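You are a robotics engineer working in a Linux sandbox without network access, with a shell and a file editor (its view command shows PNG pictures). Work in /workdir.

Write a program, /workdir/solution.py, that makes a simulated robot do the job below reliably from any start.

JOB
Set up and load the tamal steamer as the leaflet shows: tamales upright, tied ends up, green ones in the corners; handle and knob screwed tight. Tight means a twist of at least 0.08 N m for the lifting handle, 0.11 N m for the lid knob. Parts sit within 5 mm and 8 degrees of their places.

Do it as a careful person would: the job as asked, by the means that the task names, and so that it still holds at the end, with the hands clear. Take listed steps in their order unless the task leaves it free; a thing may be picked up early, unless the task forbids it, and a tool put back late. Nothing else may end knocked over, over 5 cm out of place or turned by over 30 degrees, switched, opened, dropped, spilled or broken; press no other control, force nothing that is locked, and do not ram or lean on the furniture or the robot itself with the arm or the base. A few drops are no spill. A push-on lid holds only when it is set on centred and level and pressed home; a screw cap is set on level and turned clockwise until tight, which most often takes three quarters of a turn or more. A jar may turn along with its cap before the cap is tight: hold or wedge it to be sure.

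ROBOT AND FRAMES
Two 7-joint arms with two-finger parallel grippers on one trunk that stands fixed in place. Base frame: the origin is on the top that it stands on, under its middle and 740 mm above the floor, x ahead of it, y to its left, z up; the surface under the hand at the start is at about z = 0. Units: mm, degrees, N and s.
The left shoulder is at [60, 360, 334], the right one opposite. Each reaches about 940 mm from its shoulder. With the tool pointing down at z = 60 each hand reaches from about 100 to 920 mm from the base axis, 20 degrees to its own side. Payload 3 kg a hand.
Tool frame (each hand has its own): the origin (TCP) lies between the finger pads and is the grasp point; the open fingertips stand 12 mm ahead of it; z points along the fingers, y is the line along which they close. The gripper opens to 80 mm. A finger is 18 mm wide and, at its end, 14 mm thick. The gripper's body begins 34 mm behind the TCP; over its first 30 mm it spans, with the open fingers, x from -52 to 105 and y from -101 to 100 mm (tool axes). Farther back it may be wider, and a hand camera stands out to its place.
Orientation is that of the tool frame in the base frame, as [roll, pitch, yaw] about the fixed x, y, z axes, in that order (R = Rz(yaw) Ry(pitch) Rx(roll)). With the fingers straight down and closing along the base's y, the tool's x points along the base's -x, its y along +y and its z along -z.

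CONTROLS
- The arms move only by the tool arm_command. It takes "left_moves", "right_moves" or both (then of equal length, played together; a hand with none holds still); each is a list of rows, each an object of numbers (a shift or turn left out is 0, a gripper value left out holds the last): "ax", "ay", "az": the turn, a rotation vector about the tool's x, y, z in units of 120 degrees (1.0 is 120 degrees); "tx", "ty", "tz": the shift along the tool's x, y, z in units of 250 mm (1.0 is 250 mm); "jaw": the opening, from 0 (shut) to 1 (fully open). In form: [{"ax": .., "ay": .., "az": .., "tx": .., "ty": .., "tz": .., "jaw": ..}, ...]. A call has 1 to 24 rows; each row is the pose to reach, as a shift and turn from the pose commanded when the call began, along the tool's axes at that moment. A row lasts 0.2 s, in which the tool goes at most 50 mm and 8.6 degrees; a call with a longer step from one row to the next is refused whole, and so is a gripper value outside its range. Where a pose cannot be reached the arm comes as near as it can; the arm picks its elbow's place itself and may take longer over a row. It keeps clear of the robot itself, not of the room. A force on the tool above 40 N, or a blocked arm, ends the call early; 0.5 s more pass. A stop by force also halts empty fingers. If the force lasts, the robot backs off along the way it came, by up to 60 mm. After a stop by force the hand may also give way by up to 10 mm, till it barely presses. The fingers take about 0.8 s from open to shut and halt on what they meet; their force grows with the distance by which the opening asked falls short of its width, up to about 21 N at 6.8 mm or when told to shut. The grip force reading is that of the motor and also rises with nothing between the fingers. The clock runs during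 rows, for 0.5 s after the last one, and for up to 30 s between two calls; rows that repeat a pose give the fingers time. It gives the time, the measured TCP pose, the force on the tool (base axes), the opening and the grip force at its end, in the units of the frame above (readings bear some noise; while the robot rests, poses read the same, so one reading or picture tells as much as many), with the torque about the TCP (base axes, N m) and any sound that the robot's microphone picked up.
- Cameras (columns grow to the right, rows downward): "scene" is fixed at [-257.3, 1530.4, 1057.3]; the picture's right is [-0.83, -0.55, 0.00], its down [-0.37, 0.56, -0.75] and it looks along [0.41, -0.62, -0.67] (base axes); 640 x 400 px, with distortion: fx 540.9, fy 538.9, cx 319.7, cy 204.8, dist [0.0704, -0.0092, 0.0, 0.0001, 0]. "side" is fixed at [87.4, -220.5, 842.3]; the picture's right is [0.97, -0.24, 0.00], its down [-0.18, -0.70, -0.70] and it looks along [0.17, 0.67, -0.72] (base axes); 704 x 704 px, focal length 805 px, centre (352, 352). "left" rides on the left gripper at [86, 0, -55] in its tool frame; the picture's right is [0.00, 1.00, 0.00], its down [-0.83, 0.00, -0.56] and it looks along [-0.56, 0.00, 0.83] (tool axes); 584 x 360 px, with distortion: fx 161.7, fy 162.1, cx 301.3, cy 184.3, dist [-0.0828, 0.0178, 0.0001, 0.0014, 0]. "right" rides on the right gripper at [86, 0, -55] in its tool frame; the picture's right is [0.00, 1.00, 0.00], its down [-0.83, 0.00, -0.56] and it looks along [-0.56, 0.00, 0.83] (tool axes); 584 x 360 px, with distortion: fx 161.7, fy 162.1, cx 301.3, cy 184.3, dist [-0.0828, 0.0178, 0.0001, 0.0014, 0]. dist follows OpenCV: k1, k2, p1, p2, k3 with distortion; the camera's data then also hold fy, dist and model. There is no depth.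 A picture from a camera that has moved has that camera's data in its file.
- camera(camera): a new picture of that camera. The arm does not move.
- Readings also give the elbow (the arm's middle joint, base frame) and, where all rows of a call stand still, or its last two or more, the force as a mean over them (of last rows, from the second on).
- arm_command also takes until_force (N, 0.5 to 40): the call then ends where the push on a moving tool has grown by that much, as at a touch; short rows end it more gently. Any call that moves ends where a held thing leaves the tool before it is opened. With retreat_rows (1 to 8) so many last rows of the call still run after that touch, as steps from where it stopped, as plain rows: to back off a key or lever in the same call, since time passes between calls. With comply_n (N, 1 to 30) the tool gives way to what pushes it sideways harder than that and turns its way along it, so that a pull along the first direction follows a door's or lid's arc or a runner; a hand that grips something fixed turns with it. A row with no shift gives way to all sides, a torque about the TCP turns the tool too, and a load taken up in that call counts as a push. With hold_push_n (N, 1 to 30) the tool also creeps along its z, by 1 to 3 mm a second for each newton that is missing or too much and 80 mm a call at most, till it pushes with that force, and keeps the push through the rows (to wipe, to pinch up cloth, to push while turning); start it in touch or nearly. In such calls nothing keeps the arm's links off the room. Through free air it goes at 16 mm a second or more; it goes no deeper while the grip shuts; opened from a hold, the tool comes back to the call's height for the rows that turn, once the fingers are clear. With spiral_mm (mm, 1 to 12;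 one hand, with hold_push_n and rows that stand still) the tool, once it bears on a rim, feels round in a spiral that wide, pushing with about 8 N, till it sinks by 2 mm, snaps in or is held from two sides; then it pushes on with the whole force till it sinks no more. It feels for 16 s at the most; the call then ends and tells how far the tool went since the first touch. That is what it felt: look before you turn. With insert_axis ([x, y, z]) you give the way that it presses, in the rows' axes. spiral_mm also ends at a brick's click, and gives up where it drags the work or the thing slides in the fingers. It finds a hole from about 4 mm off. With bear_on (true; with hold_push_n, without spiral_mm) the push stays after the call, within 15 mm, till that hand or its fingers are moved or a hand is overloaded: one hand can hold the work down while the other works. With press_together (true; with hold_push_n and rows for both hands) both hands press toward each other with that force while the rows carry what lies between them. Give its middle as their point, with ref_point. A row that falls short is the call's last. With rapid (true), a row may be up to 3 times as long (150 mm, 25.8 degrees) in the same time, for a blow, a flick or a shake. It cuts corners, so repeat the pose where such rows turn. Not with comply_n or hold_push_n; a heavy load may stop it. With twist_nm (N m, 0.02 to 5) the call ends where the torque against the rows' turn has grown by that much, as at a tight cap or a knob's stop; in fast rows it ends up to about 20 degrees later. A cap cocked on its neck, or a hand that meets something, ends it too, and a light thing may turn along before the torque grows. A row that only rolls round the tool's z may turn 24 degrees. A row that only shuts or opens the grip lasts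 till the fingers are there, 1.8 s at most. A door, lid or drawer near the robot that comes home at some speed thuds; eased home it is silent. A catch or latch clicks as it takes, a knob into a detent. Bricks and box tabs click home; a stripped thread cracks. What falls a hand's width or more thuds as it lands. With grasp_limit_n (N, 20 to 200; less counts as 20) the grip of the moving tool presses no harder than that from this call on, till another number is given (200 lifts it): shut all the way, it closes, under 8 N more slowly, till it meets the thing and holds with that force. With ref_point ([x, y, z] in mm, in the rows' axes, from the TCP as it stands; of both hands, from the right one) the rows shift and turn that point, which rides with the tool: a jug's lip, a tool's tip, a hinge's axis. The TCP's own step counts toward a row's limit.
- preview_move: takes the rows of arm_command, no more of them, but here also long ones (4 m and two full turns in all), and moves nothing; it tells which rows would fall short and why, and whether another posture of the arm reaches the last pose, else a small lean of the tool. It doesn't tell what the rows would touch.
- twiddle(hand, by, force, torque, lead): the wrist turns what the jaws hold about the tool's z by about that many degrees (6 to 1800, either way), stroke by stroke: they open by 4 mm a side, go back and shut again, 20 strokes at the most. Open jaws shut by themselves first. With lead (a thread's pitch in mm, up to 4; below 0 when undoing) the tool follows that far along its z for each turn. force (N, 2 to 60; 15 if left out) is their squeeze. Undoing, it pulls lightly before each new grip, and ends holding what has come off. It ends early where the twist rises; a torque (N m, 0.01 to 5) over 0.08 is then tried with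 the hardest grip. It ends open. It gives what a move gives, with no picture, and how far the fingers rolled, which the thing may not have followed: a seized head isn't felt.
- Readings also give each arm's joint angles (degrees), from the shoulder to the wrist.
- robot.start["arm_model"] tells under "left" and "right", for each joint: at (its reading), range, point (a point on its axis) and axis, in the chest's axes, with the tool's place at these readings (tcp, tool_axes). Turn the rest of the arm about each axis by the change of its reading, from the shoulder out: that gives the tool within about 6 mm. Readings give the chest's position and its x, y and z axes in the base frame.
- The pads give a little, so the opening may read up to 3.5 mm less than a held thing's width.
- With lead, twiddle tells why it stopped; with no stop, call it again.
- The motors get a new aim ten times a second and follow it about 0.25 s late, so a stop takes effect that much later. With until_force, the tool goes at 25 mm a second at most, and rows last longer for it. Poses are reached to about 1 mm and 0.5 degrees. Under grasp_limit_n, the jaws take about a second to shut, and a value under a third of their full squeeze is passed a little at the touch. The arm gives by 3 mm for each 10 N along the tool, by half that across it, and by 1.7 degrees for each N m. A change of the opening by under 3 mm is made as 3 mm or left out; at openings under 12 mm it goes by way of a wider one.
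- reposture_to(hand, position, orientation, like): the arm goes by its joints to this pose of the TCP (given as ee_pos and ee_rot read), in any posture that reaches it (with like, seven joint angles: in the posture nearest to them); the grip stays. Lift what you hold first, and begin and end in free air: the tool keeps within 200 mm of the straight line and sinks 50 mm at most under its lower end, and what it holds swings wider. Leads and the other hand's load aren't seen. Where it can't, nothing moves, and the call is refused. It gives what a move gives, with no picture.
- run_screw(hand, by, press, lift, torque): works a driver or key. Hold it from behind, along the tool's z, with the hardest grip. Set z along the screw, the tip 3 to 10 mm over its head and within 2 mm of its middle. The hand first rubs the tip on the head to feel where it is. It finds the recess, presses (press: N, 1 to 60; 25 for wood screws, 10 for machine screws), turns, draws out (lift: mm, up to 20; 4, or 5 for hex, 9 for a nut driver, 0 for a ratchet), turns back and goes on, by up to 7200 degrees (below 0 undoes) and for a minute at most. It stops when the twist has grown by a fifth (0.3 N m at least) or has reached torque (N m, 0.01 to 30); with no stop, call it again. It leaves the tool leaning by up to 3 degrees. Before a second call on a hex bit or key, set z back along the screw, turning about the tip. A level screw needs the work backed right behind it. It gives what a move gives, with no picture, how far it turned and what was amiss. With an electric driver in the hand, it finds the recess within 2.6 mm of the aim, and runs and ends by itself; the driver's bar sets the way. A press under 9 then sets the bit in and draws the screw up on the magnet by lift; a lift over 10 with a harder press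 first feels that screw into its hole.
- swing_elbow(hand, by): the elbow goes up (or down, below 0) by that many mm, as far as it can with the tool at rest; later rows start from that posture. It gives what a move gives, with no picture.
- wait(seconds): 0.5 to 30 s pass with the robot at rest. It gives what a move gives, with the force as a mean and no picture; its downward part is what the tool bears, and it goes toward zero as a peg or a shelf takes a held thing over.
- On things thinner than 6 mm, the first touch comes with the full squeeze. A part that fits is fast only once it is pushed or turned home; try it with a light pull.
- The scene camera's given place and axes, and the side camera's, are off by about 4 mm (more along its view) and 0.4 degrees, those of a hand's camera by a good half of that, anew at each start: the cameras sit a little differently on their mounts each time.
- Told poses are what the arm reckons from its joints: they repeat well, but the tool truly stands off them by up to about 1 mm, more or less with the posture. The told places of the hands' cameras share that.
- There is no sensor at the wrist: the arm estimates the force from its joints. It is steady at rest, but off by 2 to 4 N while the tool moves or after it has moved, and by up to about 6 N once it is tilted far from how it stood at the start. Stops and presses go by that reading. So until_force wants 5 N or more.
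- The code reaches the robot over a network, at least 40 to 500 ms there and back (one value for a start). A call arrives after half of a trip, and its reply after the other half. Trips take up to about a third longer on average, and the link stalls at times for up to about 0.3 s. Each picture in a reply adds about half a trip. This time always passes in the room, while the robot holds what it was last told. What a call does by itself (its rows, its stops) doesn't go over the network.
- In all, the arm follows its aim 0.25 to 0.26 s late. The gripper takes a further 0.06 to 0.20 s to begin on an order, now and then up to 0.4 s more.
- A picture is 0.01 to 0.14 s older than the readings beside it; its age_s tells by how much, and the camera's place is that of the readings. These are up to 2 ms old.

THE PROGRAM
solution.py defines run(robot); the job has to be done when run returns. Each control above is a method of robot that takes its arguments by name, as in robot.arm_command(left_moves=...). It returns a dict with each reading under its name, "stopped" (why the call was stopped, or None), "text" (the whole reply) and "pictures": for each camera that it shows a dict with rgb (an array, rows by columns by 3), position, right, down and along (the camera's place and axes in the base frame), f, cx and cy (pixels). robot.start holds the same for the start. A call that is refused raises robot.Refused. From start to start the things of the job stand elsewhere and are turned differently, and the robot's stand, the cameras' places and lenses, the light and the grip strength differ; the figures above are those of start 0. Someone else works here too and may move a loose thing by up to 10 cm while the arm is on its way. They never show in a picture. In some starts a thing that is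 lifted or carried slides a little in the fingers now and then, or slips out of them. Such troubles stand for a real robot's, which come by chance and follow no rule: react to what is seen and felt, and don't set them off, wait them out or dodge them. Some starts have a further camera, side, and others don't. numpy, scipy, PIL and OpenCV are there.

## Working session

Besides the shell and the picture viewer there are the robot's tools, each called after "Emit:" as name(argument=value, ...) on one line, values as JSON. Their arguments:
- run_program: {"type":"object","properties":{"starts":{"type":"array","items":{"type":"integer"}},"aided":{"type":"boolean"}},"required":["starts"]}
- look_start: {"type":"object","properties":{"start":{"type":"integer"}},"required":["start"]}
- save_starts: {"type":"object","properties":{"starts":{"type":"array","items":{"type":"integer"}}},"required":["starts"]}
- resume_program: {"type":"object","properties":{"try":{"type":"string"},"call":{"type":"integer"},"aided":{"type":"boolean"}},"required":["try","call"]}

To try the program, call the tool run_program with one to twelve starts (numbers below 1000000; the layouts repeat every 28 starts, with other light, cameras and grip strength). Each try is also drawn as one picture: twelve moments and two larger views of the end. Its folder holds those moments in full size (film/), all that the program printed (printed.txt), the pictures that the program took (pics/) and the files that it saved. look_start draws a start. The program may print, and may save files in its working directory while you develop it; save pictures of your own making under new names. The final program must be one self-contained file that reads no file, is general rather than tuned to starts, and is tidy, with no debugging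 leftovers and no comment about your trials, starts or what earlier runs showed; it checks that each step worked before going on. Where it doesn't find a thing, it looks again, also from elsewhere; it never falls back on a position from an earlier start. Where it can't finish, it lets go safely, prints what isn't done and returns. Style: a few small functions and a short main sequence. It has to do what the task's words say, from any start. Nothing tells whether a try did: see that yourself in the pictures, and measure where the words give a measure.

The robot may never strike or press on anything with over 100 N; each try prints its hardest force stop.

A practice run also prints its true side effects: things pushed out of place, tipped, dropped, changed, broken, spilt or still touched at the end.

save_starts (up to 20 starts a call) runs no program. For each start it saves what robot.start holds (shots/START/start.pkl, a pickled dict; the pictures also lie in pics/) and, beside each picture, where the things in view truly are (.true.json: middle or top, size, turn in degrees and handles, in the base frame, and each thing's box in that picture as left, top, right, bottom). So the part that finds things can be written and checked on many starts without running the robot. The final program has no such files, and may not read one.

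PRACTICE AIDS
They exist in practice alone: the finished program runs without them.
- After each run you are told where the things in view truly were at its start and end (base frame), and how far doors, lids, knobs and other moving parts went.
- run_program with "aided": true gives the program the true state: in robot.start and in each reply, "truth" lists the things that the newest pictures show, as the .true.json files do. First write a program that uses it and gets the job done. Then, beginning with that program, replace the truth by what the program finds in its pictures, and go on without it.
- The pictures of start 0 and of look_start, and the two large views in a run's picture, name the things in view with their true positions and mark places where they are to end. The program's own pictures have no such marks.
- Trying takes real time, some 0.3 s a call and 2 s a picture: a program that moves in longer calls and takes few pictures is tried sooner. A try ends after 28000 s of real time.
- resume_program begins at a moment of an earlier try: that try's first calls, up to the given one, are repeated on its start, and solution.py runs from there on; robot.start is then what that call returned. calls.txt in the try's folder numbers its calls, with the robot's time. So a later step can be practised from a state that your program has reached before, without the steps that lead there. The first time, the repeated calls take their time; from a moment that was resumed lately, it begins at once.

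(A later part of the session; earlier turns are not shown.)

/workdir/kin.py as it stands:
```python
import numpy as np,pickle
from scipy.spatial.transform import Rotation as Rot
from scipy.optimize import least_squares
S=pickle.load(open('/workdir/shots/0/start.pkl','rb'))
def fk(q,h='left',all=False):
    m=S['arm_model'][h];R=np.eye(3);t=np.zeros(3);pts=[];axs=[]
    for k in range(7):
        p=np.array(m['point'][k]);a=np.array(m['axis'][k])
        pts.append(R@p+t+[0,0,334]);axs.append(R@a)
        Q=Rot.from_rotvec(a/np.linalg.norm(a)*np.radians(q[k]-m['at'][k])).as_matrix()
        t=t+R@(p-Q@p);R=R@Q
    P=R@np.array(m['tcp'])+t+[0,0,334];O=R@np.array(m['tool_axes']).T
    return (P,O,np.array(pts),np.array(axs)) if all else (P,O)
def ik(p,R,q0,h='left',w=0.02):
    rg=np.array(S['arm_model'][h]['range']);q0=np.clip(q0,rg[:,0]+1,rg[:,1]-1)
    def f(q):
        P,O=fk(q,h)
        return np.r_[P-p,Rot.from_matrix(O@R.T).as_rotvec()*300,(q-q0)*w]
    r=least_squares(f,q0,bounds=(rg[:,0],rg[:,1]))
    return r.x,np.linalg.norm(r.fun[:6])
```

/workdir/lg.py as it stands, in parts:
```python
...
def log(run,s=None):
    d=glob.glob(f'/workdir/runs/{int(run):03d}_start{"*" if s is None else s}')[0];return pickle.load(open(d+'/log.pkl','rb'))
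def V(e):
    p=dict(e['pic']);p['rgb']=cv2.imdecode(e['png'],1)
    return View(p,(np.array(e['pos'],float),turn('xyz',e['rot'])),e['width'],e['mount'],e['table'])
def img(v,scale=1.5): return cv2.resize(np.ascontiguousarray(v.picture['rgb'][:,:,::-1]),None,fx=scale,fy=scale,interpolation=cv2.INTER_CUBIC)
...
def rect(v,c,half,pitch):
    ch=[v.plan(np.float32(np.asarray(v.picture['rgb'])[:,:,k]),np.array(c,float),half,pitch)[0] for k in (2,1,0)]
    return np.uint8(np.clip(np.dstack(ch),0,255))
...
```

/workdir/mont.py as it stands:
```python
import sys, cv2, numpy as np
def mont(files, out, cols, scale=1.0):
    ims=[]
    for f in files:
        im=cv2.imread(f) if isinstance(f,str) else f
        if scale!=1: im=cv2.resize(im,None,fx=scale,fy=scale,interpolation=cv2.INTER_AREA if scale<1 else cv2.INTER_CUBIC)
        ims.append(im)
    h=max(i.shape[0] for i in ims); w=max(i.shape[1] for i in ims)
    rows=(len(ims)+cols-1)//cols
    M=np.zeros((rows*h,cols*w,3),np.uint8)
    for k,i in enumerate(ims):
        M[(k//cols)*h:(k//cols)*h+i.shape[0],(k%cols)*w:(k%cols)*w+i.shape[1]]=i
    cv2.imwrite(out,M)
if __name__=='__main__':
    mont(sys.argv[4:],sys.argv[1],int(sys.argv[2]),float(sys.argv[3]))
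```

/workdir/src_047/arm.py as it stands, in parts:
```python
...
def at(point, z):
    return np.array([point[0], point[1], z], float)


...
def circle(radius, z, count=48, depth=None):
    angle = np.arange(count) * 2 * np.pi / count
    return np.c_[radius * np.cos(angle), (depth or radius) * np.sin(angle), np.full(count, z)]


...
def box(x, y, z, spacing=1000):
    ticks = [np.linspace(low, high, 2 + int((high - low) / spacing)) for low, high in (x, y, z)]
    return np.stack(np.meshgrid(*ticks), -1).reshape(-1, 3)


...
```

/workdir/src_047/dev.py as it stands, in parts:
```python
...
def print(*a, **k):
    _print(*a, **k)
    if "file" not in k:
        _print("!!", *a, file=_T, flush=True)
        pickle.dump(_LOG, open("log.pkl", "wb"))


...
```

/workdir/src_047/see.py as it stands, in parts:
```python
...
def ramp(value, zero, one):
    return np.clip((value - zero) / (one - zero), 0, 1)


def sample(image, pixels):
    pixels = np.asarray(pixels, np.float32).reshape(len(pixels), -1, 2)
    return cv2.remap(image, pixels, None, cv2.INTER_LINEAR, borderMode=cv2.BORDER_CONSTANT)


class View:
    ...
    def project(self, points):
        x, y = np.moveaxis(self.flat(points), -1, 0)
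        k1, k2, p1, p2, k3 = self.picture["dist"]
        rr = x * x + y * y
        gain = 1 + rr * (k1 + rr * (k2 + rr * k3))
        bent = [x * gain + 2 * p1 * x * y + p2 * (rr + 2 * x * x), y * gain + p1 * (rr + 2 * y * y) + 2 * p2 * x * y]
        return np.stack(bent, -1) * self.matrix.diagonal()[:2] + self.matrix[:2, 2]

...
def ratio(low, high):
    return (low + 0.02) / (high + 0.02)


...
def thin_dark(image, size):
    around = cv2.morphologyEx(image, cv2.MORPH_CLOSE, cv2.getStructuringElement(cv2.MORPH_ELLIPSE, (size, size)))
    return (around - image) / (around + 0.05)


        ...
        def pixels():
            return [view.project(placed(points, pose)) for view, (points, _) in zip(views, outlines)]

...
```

View /workdir/v/a.png

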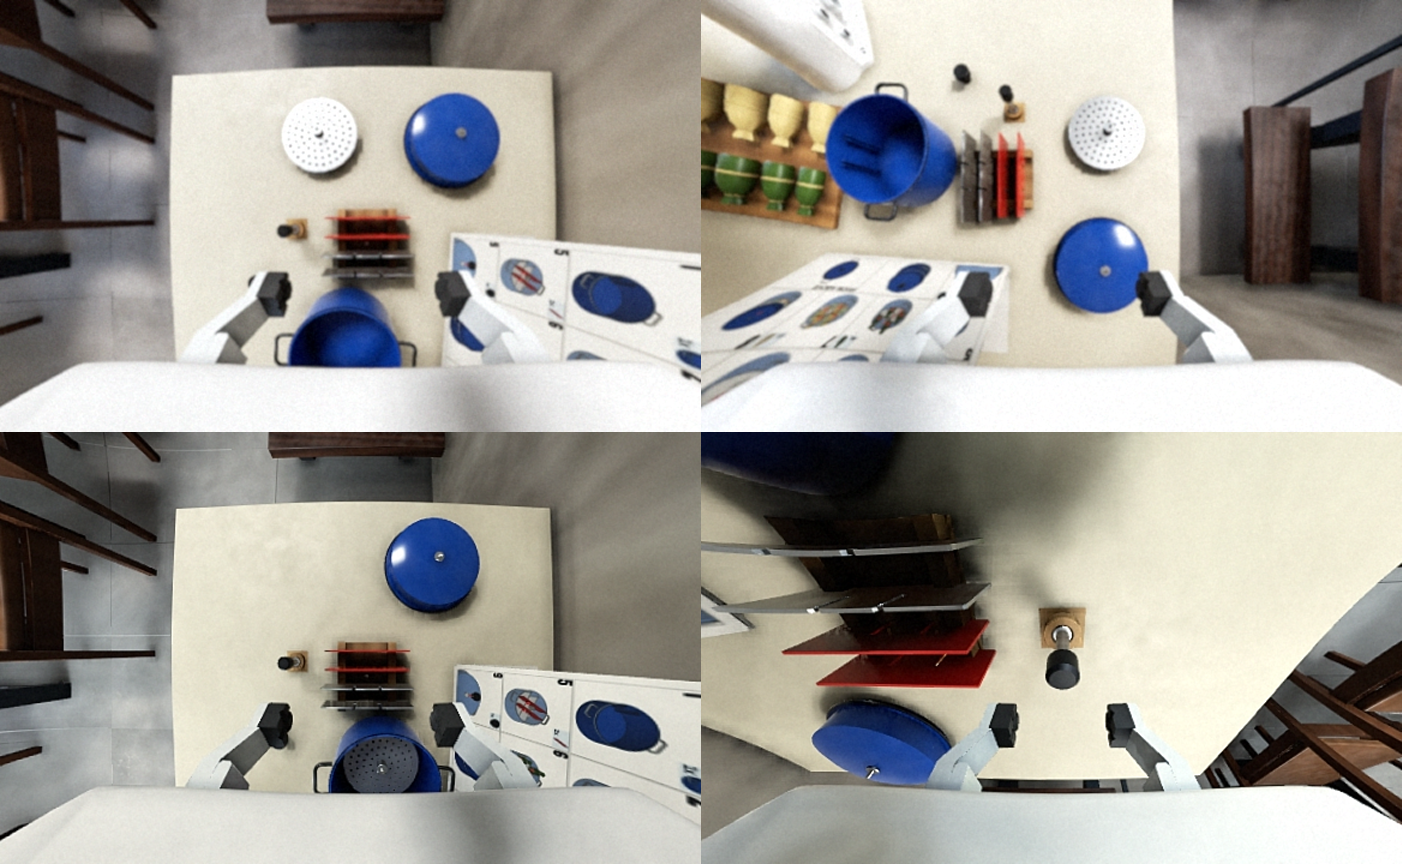

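```bash
cd /workdir && python3 -c "
from lg import *
ims=[]
for s in [0,2,4,6,9,13,15,17,19,22]:
    L=log(49,s);ks=[k for k,e in enumerate(L) if e['tag'].startswith('drop')][::6]
    for k in ks:
        e=L[k];v=V(e);im=img(v,1.5)[110:430,210:620].copy()
        cv2.putText(im,f'{s}:{k} '+e['tag'][5:],(4,18),0,0.6,(0,255,255),2);ims.append(im)
        print(s,k,e['tag'],[(t['name'][0],t['centre'],t['yaw'],t['tilt'],t['foot_top_z']) for t in e['truth'] if 'divider' in t['name'] and (t['tilt'] or t['centre'][2] not in (33,51))])
for s,k in ((9,15),(11,15)):
    e=log(49,s)[k];ims.append(img(V(e),1.5)[110:430,210:620].copy());print(e['tag'],[t for t in e['truth'] if 'handle' in t['name']])
mont(ims,'v/a.png',4)
"; sed -n '72,110p' runs/049_start11/trace.txt | grep -v "travel<" | cut -c1-150
```

```text
0 22 drop 2 0.09 [('r', [384.0, 711.0, 24.0], 11.0, 90, [22.0, 25.0])]
0 29 drop 3 0.05 [('r', [338.0, 746.0, 25.0], -1.0, 90, [21.0, 29.0]), ('r', [384.0, 710.0, 24.0], 11.0, 90, [20.0, 27.0])]
2 22 drop 2 0.24 [('r', [387.0, 658.0, 17.0], -55.0, 116, [0.0, 34.0])]
2 29 drop 3 0.12 [('r', [387.0, 658.0, 17.0], -55.0, 116, [0.0, 34.0])]
4 18 drop 0 0.53 [('s', [320.0, 567.0, 68.0], -12.0, 101, [24.0, 113.0])]
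4 37 drop 2 0.82 [('s', [340.0, 704.0, 24.0], 3.0, 90, [22.0, 25.0]), ('s', [311.0, 560.0, 65.0], -25.0, 83, [18.0, 111.0]), ('r', [285.0, 563.0, 56.0], 18.0, 65, [21.0, 90.0])]
6 20 drop 1 0.16 [('s', [295.0, 692.0, 24.0], 25.0, 90, [22.0, 25.0])]
6 29 drop 3 0.65 [('s', [295.0, 692.0, 24.0], 25.0, 90, [22.0, 25.0]), ('r', [346.0, 644.0, 100.0], 0.0, 90, [98.0, 101.0])]
9 47 drop 1 0.17 [('s', [335.0, 680.0, 36.0], 24.0, 35, [0.0, 72.0])]
9 54 drop 2 0.51 [('s', [335.0, 680.0, 36.0], 24.0, 35, [0.0, 72.0]), ('r', [356.0, 627.0, 100.0], -1.0, 90, [98.0, 101.0])]
13 22 drop 2 0.70 [('r', [303.0, 594.0, 78.0], -3.0, 0, [51.0, 105.0])]
13 29 drop 3 0.50 [('r', [322.0, 699.0, 24.0], -30.0, 90, [22.0, 25.0]), ('r', [303.0, 594.0, 78.0], -3.0, 0, [51.0, 105.0])]
15 27 drop 2 0.39 [('r', [400.0, 660.0, 13.0], -4.0, 63, [0.0, 27.0])]
15 34 drop 3 0.36 [('r', [371.0, 663.0, 17.0], -11.0, 116, [0.0, 35.0]), ('r', [400.0, 660.0, 13.0], -5.0, 63, [0.0, 27.0])]
17 22 drop 1 0.70 [('s', [314.0, 548.0, 65.0], 57.0, 81, [17.0, 113.0])]
17 29 drop 2 0.50 [('s', [313.0, 545.0, 64.0], 56.0, 77, [13.0, 115.0]), ('r', [377.0, 651.0, 5.0], -5.0, 96, [0.0, 9.0])]
19 20 drop 1 0.23 [('s', [315.0, 704.0, 2.0], -2.0, 90, [0.0, 3.0])]
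19 29 drop 3 0.21 [('s', [315.0, 704.0, 2.0], -2.0, 90, [0.0, 3.0]), ('r', [339.0, 767.0, 24.0], 0.0, 90, [22.0, 25.0]), ('r', [299.0, 560.0, 51.0], 5.0, 1, [24.0, 78.0])]
22 18 drop 0 0.19 [('s', [340.0, 736.0, 33.0], 0.0, 5, [6.0, 60.0]), ('s', [297.0, 669.0, 16.0], 12.0, 58, [0.0, 31.0])]
22 27 drop 2 0.25 [('s', [297.0, 664.0, 14.0], 0.0, 62, [0.0, 28.0]), ('r', [302.0, 653.0, 40.0], -7.0, 27, [11.0, 70.0])]
look_down [{'name': 'lifting handle', 'centre': [180.0, 765.0, 38.0], 'size': [24.0, 23.0, 74.0], 'yaw': -82.0, 'tilt': 42, 'foot_top_z': [-1.0, 77.0]}]
close_in [{'name': 'lifting handle', 'centre': [195.0, 780.0, 39.0], 'size': [24.0, 23.0, 74.0], 'yaw': -90.0, 'tilt': 0, 'foot_top_z': [2.0, 76.0]}]
90 l jaws<take n1 195.8,780.4,68.1 y90 l-0 F 1.9,0.2,-1.0 T 0.03 w 23.4 26.1 q -39,18,-29,147,26,20,-1
!! Trouble with the lifting handle: it slipped out of the fingers.
92 l jaws<release n1 196.1,780.4,170.7 y90 l-0 F 1.1,-0.2,-0.2 T -0.16 w 10.0 0.1 q -30,-2,-43,148,-3,34,20
94 l recover n2 196.2,780.6,234.4 y90 l-0 F 1.8,-1.2,-1.0 T -0.1 w 10.0 0.0 q -32,-13,-41,145,-12,45,27
   look 16
   # pot [351.23, 566.17, 0.0, 4.21]
   # rack [351.51, 565.04, 24.4, 72.11]
   # head 1.0499999523162842
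   look 17
   look 18
   # close [212.06, 767.92, 0.0, 0.0]
   look 19
   # close [212.06, 768.05, 0.0, 0.0]
115 l jaws<take n1 212.6,767.5,115.5 y90 l0 F 0.5,0.0,0.2 T 0.0 w 43.0 0.2 q -28,8,-39,150,12,25,12
117 l lower<reach_round n5 211.8,768.3,68.2 y90 l0 F 1.6,-0.6,-0.2 T 0.05 w 43.0 0.0 q -35,17,-30,148,27,19,1
119 l jaws<take n1 211.4,768.5,68.4 y90 l-0 F -0.3,0.1,0.7 T -0.04 w 26.0 26.7 q -35,17,-30,148,27,19,1
126 l lower<seat n9 351.5,565.1,108.8 y125 l0 F 1.7,-0.1,-0.6 T 0.17 w 25.9 26.0 q -21,-3,-15,164,-2,19,91
127 l jaws<stroke n1 351.5,565.2,108.9 y125 l0 F 1.7,-0.2,-0.6 T 0.18 w 25.9 25.7 q -21,-3,-15,164,-2,19,91
130 l stroke<start_handle n15 352.1,564.7,87.3 y-100 l0 F 0.3,-0.8,8.2 T 0.03 w 23.8 26.1 q -29,2,-6,164,0,14,-135
131 l stroke<start_handle n1 351.0,565.1,87.5 y-100 l0 F 0.7,0.4,0.1 T 0.07 w 23.6 26.1 q -29,2,-6,164,0,14,-135
132 l jaws<release n1 350.9,565.1,87.4 y-100 l0 F 0.7,0.7,-0.6 T 0.06 w 33.6 0.0 q -29,2,-6,164,0,14,-135
   # stroke None 0.0 [350.9, 565.1, 87.4] -99.9
137 l stroke<start_handle n24 351.4,565.2,104.1 y75 l-0 F 1.9,0.3,-0.6 T -0.21 w 33.6 0.1 q -27,-2,-8,164,-1,17,40
140 l stroke<start_handle n7 351.6,565.3,109.7 y126 l0 F 1.0,-0.7,-0.4 T 0.01 w 33.6 0.0 q -29,-3,-6,164,-1,19,91
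```

View /workdir/v/a.png

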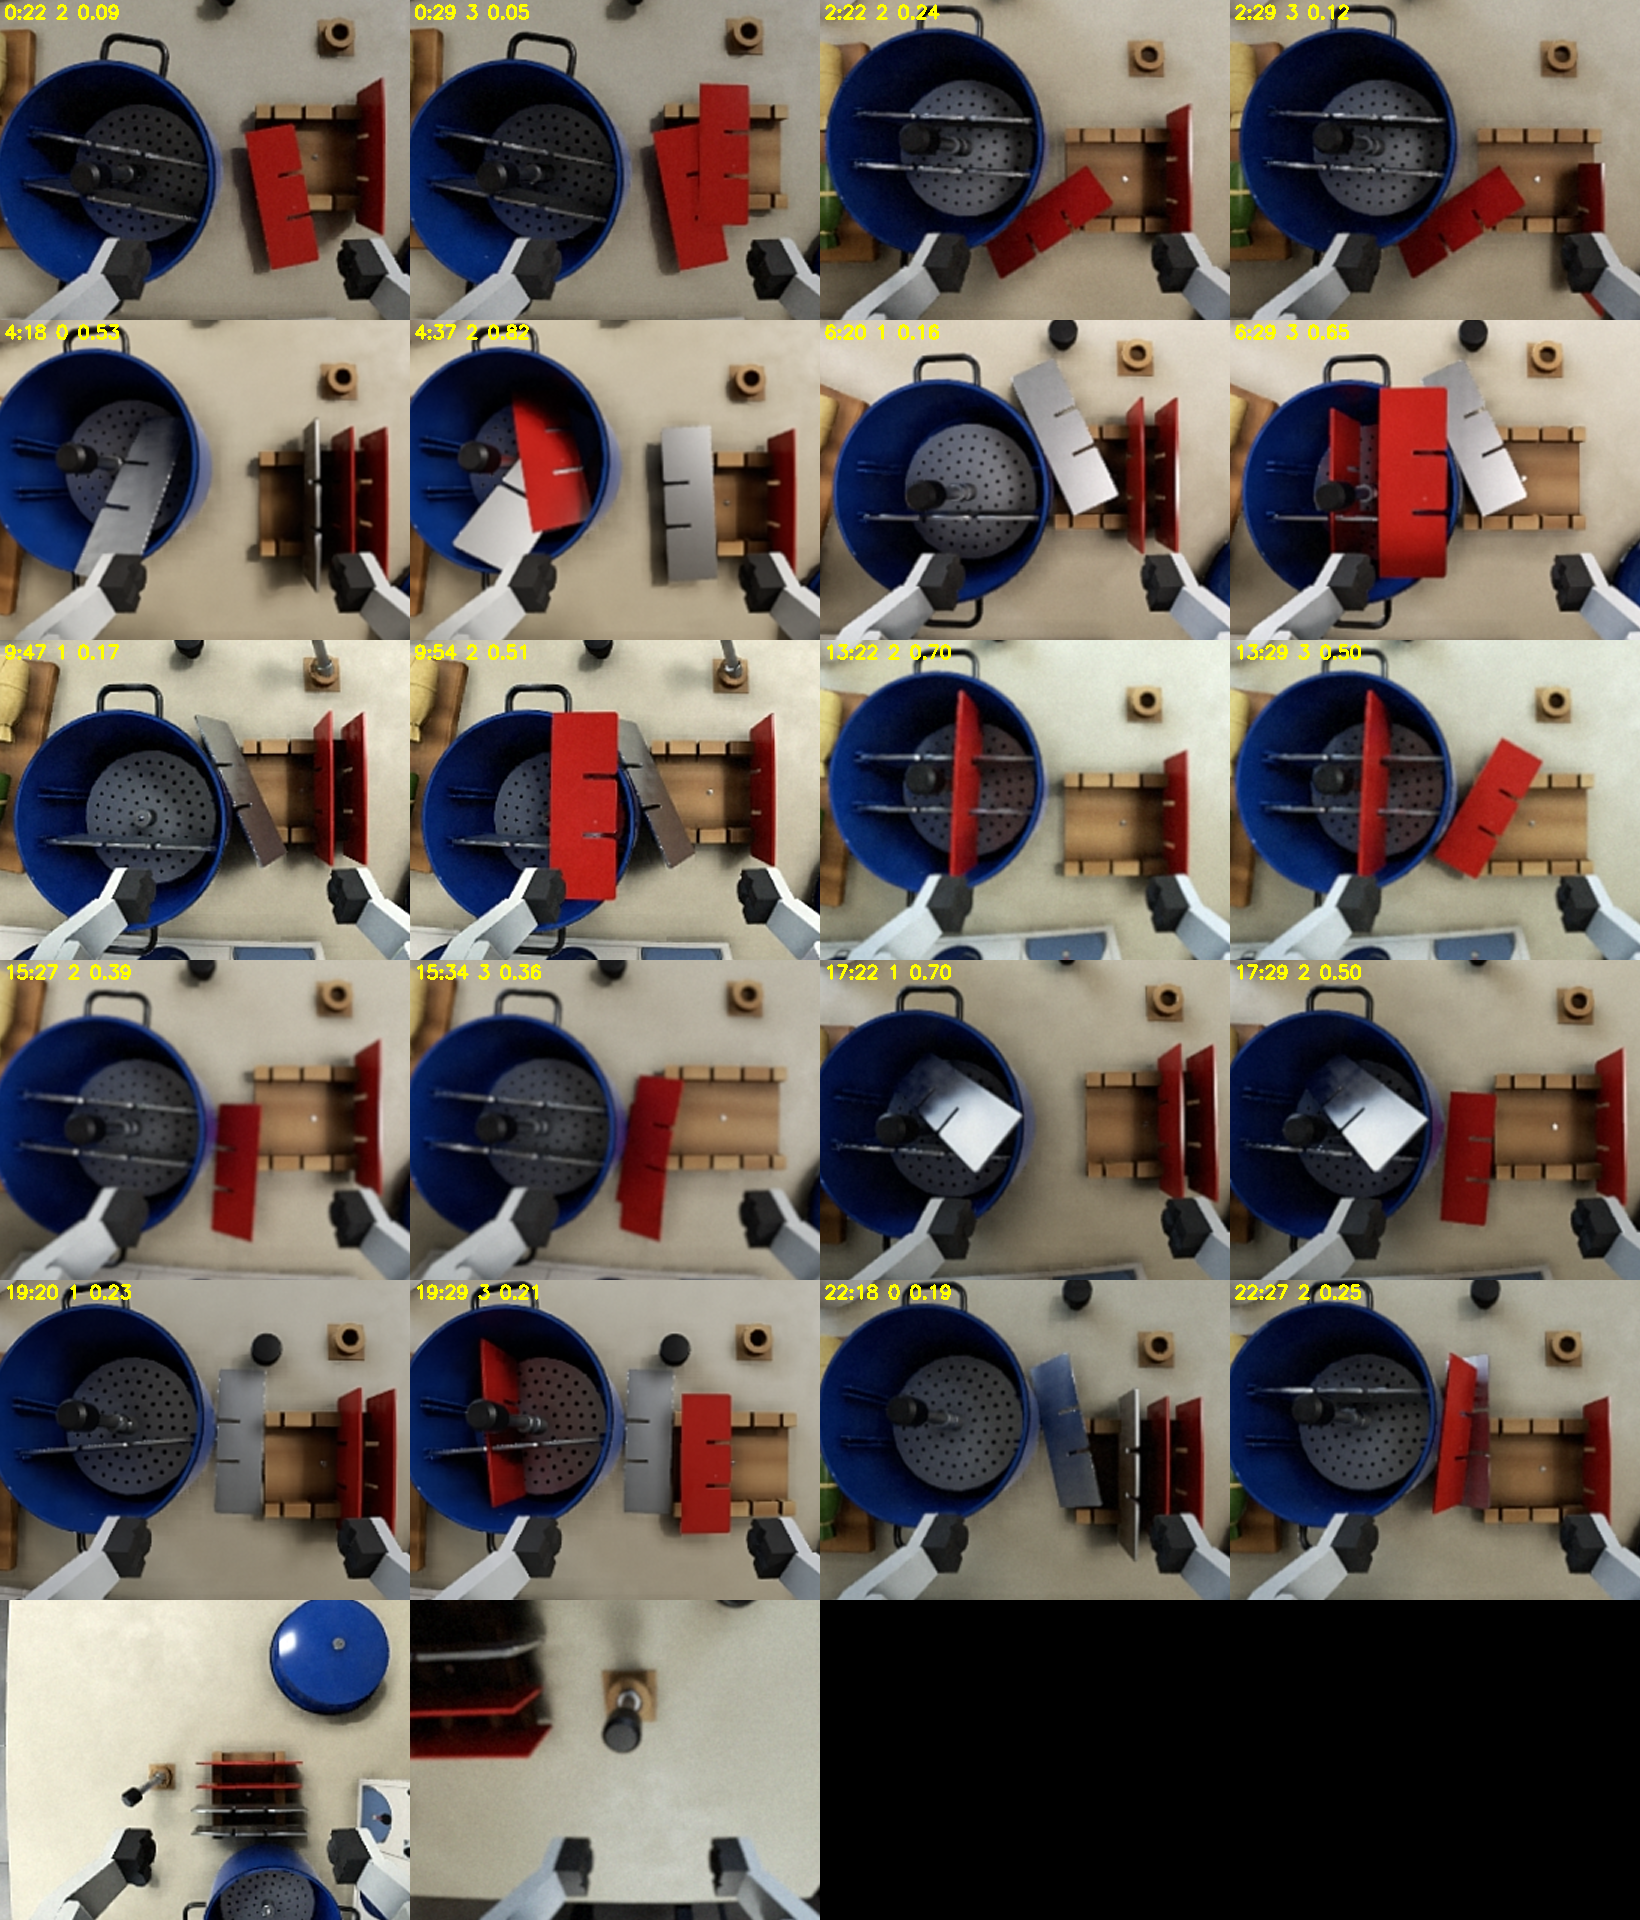

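```bash
cd /workdir && python3 -c "
from lg import *
import kin
print(kin.S['arm_model']['left']['range'],kin.S['arm_model']['right']['range'])
ims=[]
for run,s in [(48,72),(48,73),(48,75),(48,78),(48,81),(46,62)]:
    L=log(run,s);e=[e for e in L if e['step']=='a green tamal'][0];v=V(e)
    im=rect(v,(480,130,0),300,1.0)
    for x in range(200,800,100):
        for y in range(-100,500,100):
            cv2.circle(im,(y-130+300,x-480+300),3,(0,255,255),-1)
    cv2.circle(im,(0-130+300,500-480+300),7,(0,0,255),2)
    ims.append(im)
mont(ims,'v/a.png',3)
"
```

```text
[[-164.0, 164.0], [-99.0, 99.0], [-164.0, 164.0], [6.0, 174.0], [-164.0, 164.0], [-33.0, 179.0], [-209.0, 119.0]] [[-164.0, 164.0], [-99.0, 99.0], [-164.0, 164.0], [6.0, 174.0], [-164.0, 164.0], [-33.0, 179.0], [-209.0, 119.0]]Traceback (most recent call last):
  File "<string>", line 7, in <module>
    L=log(run,s);e=[e for e in L if e['step']=='a green tamal'][0];v=V(e)
                   ~~~~~~~~~~~~~~~~~~~~~~~~~~~~~~~~~~~~~~~~~~~~^^^
IndexError: list index out of range
```

View /workdir/v/a.png

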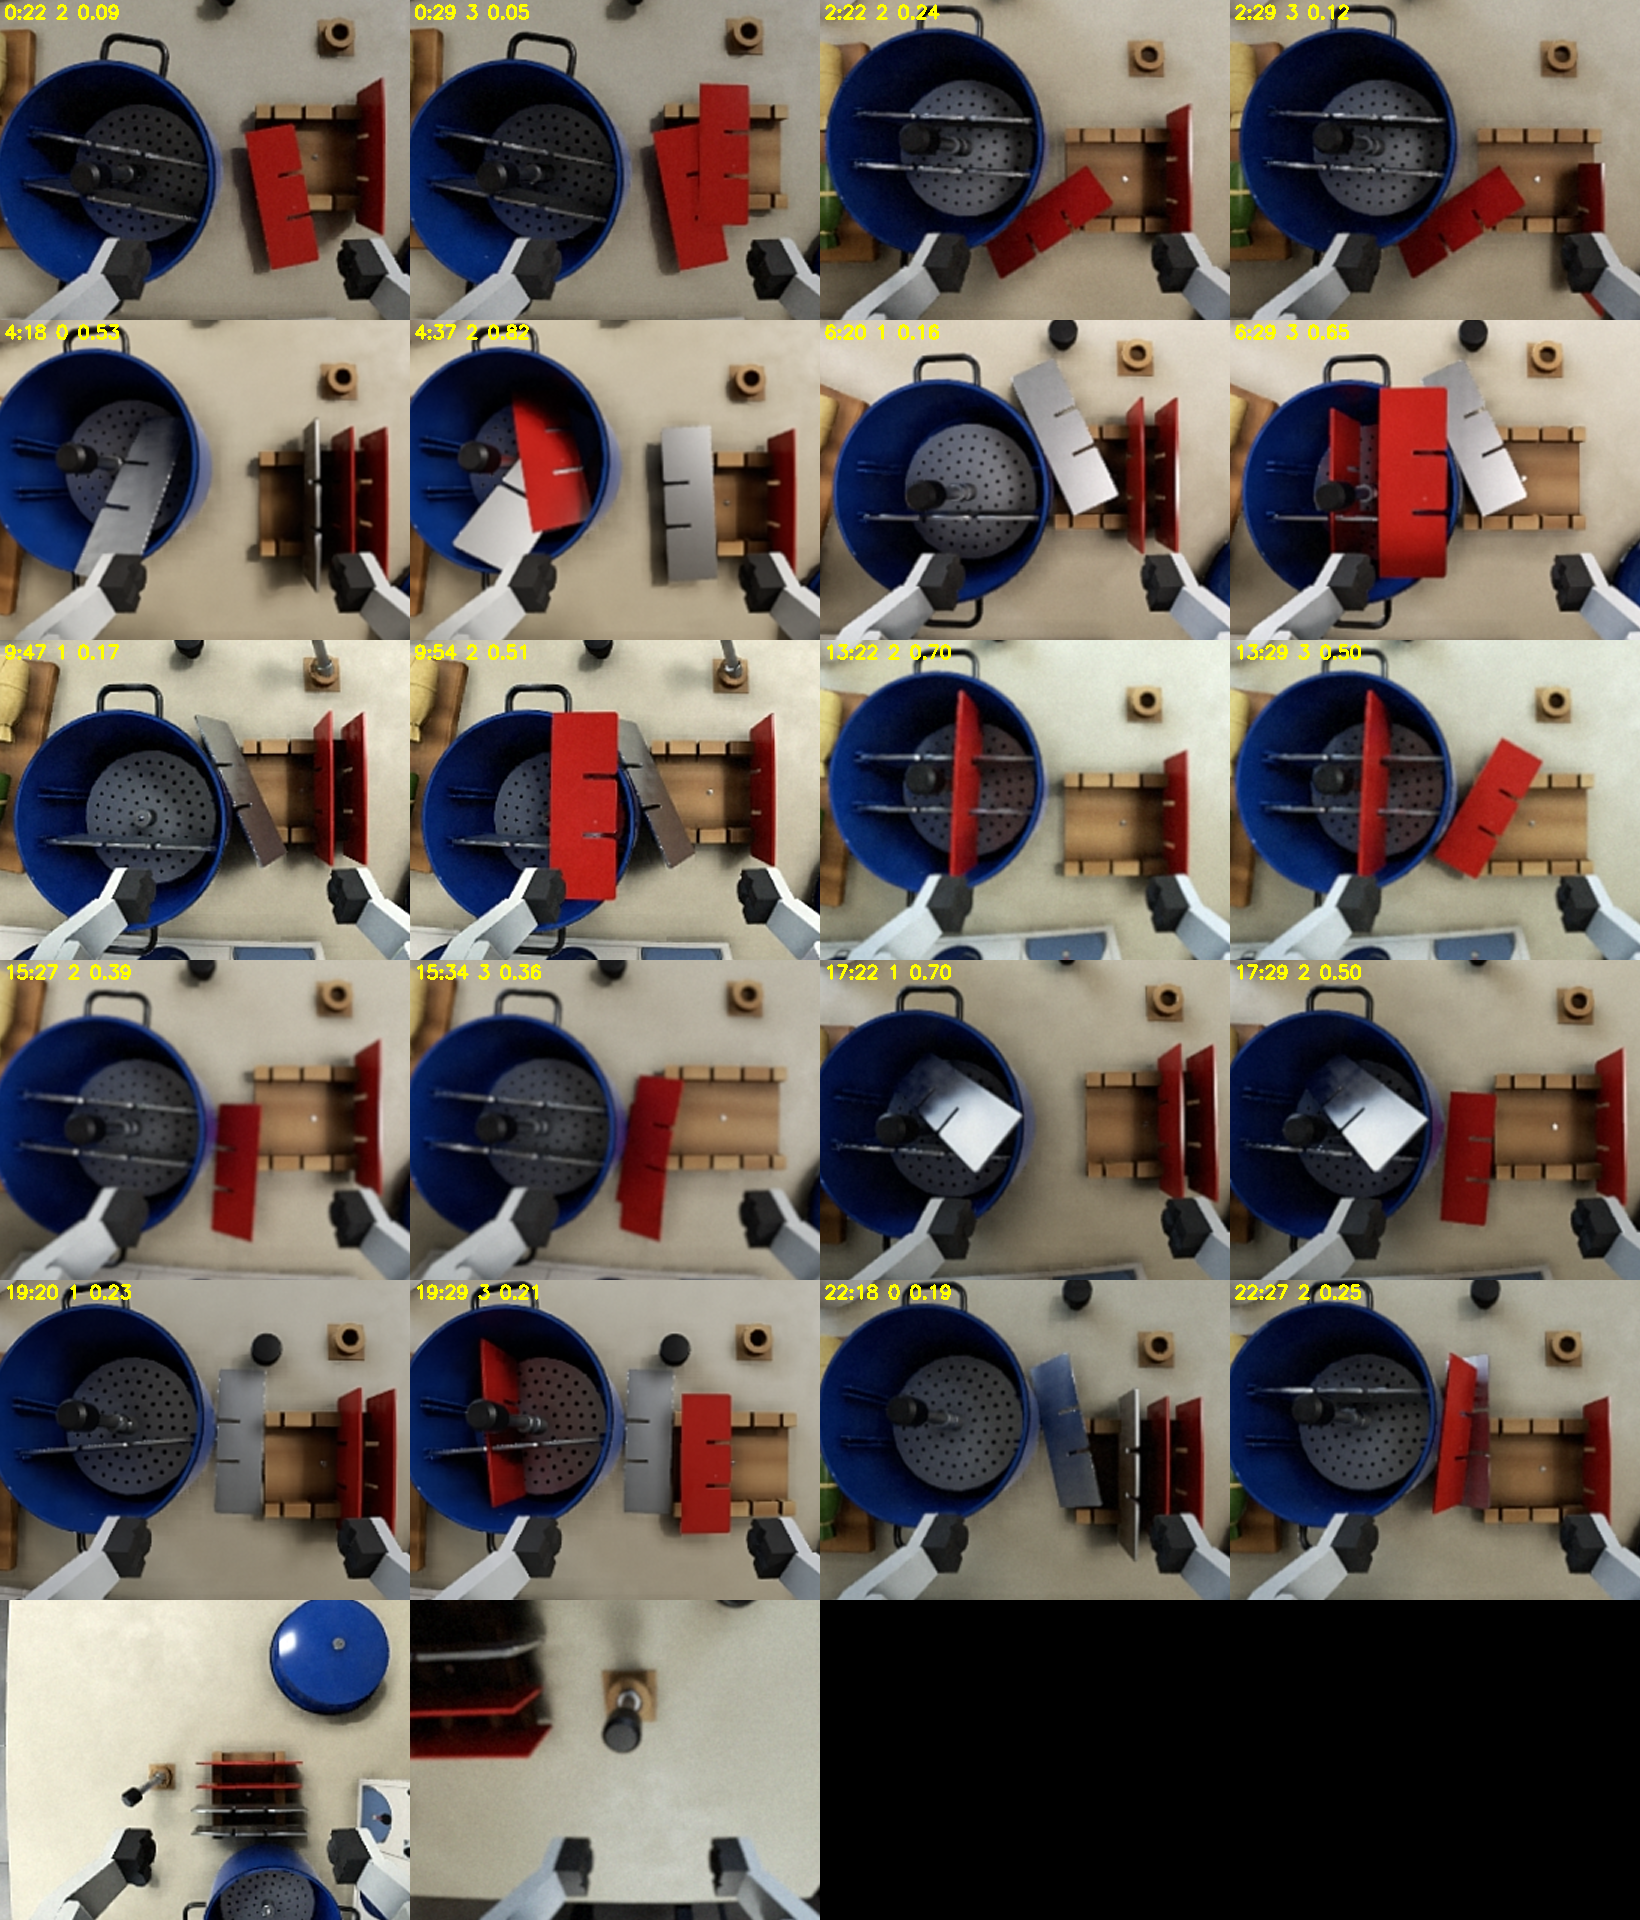

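```bash
cd /workdir && python3 -c "
from lg import *
ims=[]
for run,s in [(48,72),(48,73),(48,75),(48,78),(48,81),(48,76)]:
    L=log(run,s);e=[e for e in L if e['step']=='a green tamal'][0];v=V(e)
    im=rect(v,(480,130,0),300,1.3)
    P=lambda x,y:(int((y-130+300)/1.3),int((x-480+300)/1.3))
    for x in range(200,800,100):
        for y in range(-100,500,100):
            cv2.circle(im,P(x,y),3,(0,255,255),-1)
    cv2.circle(im,P(500,0),7,(0,0,255),2)
    ims.append(im)
mont(ims,'v/b.png',3)
"
```

```text
(no output)
```

View /workdir/v/b.png

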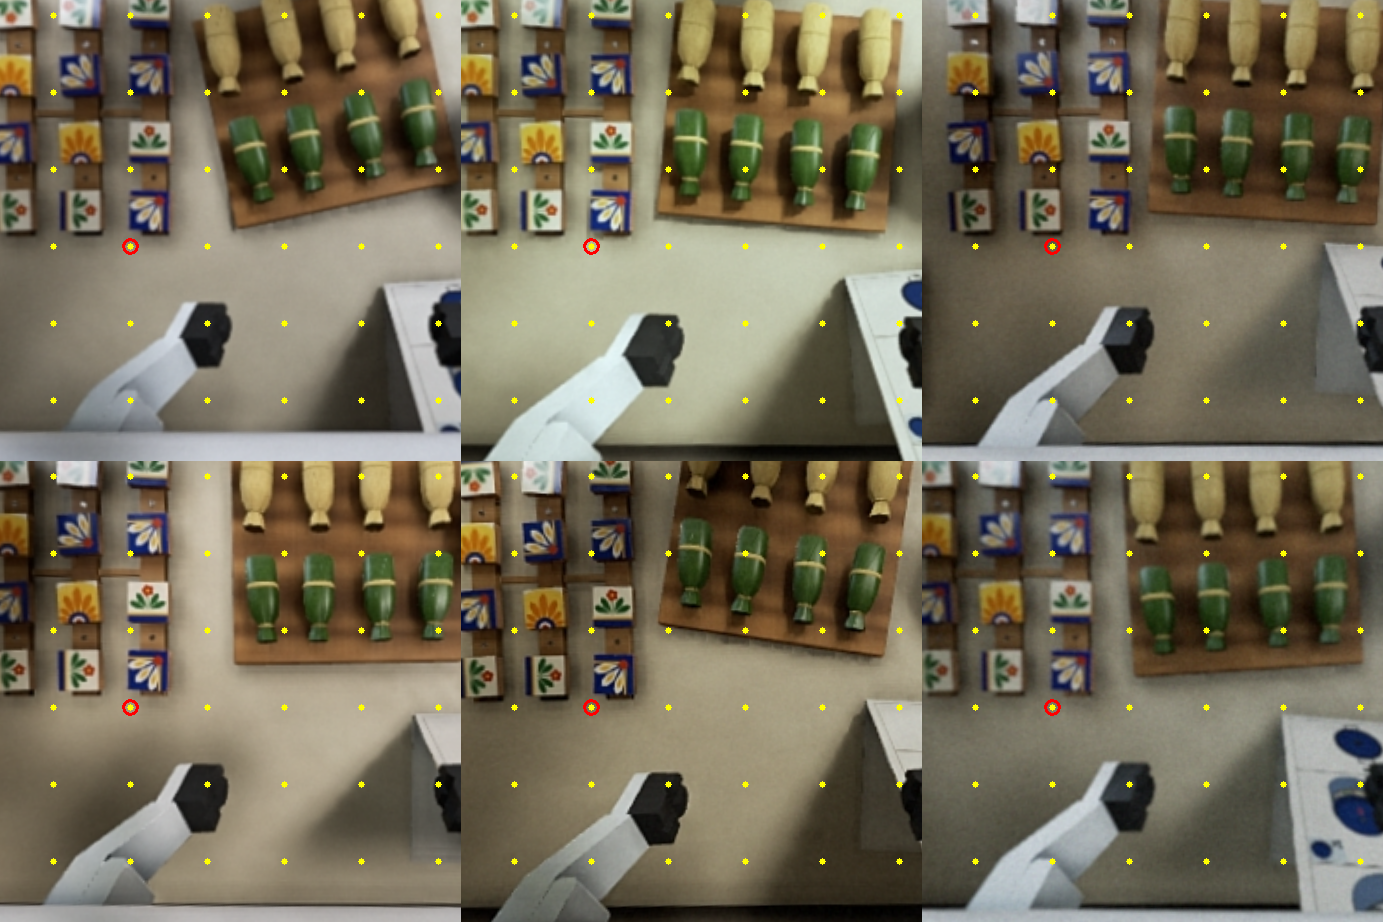

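```bash
cd /workdir && cat > d1.py <<'E'
from lg import *
ims=[]
for s,k in [(4,18),(6,20),(9,47),(17,22),(19,20),(22,18)]:
    L=log(49,s);t=[t for t in L[k]['truth'] if 'silver' in t['name'] and t['tilt']>10][0]
    row=[[],[]]
    for j in range(6):
        v=V(L[k+j]);c=np.int32(v.project(np.array(t['centre'],float)))
        f=np.log(ratio(cv2.blur(v.b,(3,3)),cv2.blur(v.r,(3,3))))
        m=cv2.applyColorMap(np.uint8(np.clip(128+f*250,0,255)),cv2.COLORMAP_JET)
        for r,im in zip(row,(img(v,1),m)):
            im=cv2.copyMakeBorder(im,80,80,80,80,0);r.append(cv2.resize(im[c[1]:c[1]+160,c[0]+10:c[0]+150],None,fx=1.1,fy=1.1))
    ims+=row[0]+row[1]
mont(ims,'v/a.png',12)
E
python3 d1.py
```

```text
(no output)
```

View /workdir/v/a.png

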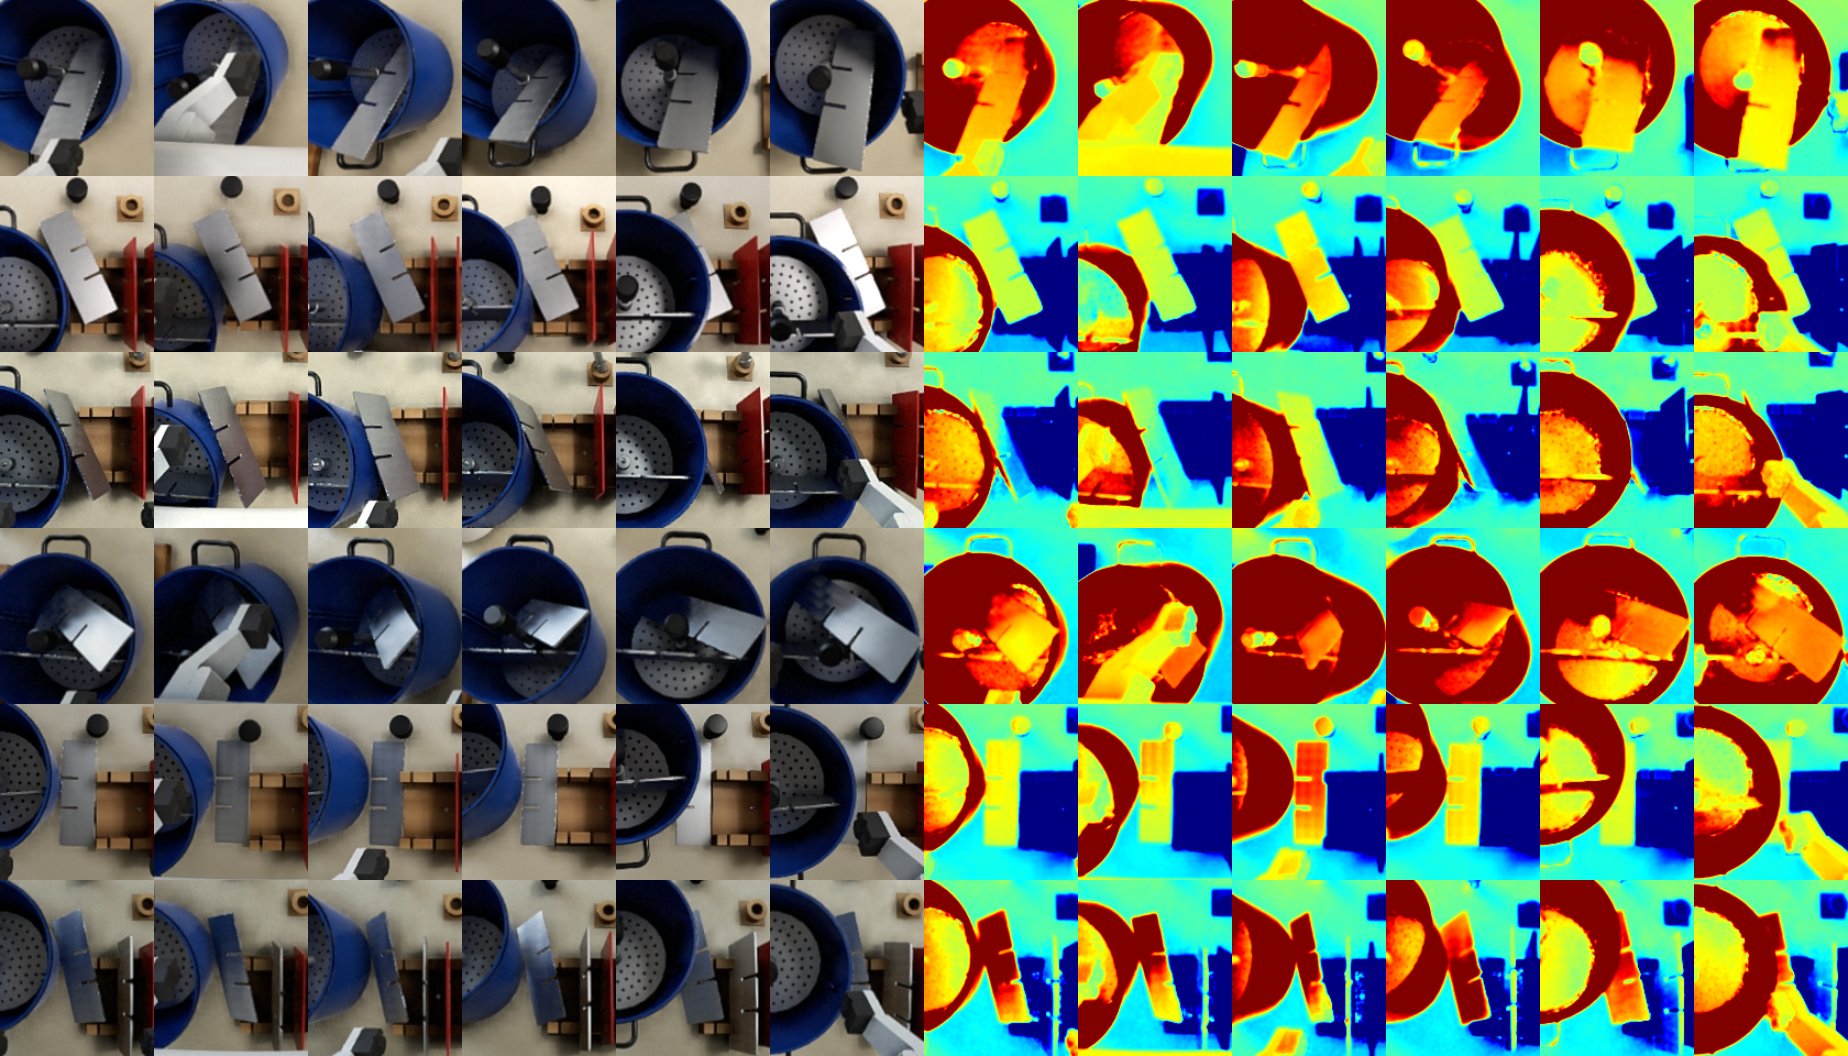

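```bash
cd /workdir && cat > d2.py <<'E'
from lg import *
import time
def silvery(view):
    tint = cv2.blur(ratio(view.b, view.r), (3, 3))
    plain = np.maximum(ramp(tint, 1.02, 1.1), ramp(view.g, 0.55, 0.4)) * ramp(tint, 0.75, 0.9) * ramp(tint, 3.0, 2.2)
    return plain * ramp(cv2.blur(np.float32(thin_dark(view.g, 5) > 0.12), (9, 9)), 0.14, 0.06)
def colours(view):
    return np.log(np.dstack([view.r, view.g, view.b]) + 0.1)
def steepest_drop(feature, pixels, normals, reach):
    offsets = np.arange(-reach, reach + 0.1, 0.25)
    rays = pixels[:, None] + offsets[:, None] * normals[:, None]
    drop = sample(feature, rays - 0.75 * normals[:, None]) - sample(feature, rays + 0.75 * normals[:, None])
    drop = drop if feature.ndim == 2 else np.tanh(np.linalg.norm(drop, axis=2) * 2)
    best = np.argmax(drop * np.exp(-0.5 * (offsets / reach) ** 2), 1)
    weight = np.maximum(drop, 0) ** 3 * (abs(offsets - offsets[best, None]) <= 1.25) + 1e-12
    return (weight * offsets).sum(1) / weight.sum(1), drop[np.arange(len(drop)), best]
def plate(half):
    b=box((-half,half),(-27,27),(-1.5,1.5),20)
    return [b[(abs(b[:,0])==half)|(abs(b[:,1])==27)]]
def samples():
    for s in [0,2,4,6,9,13,15,17,19,22]:
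        L=log(49,s);ks=[k for k,e in enumerate(L) if e['tag'].startswith('drop')][::6]
        for k in ks:
            n=int(L[k]['tag'].split()[1]);yield s,k,n,[V(e) for e in L[k:k+6]],L[k]
if __name__=='__main__':
    ims=[]
    for s,k,n,views,e in samples():
        if n<2:
            for v in views:
                c=np.int32(v.project(at((e['site']['pot'][:2]+e['site']['stand'][:2])/2-[0,30],30)))
                im=cv2.copyMakeBorder(cv2.cvtColor(np.uint8(255*silvery(v)),cv2.COLOR_GRAY2BGR),150,150,150,150,0);ims.append(im[c[1]+60:c[1]+240,c[0]+20:c[0]+280])
    mont(ims,'v/a.png',6)
E
python3 d2.py
```

```text
(no output)
```

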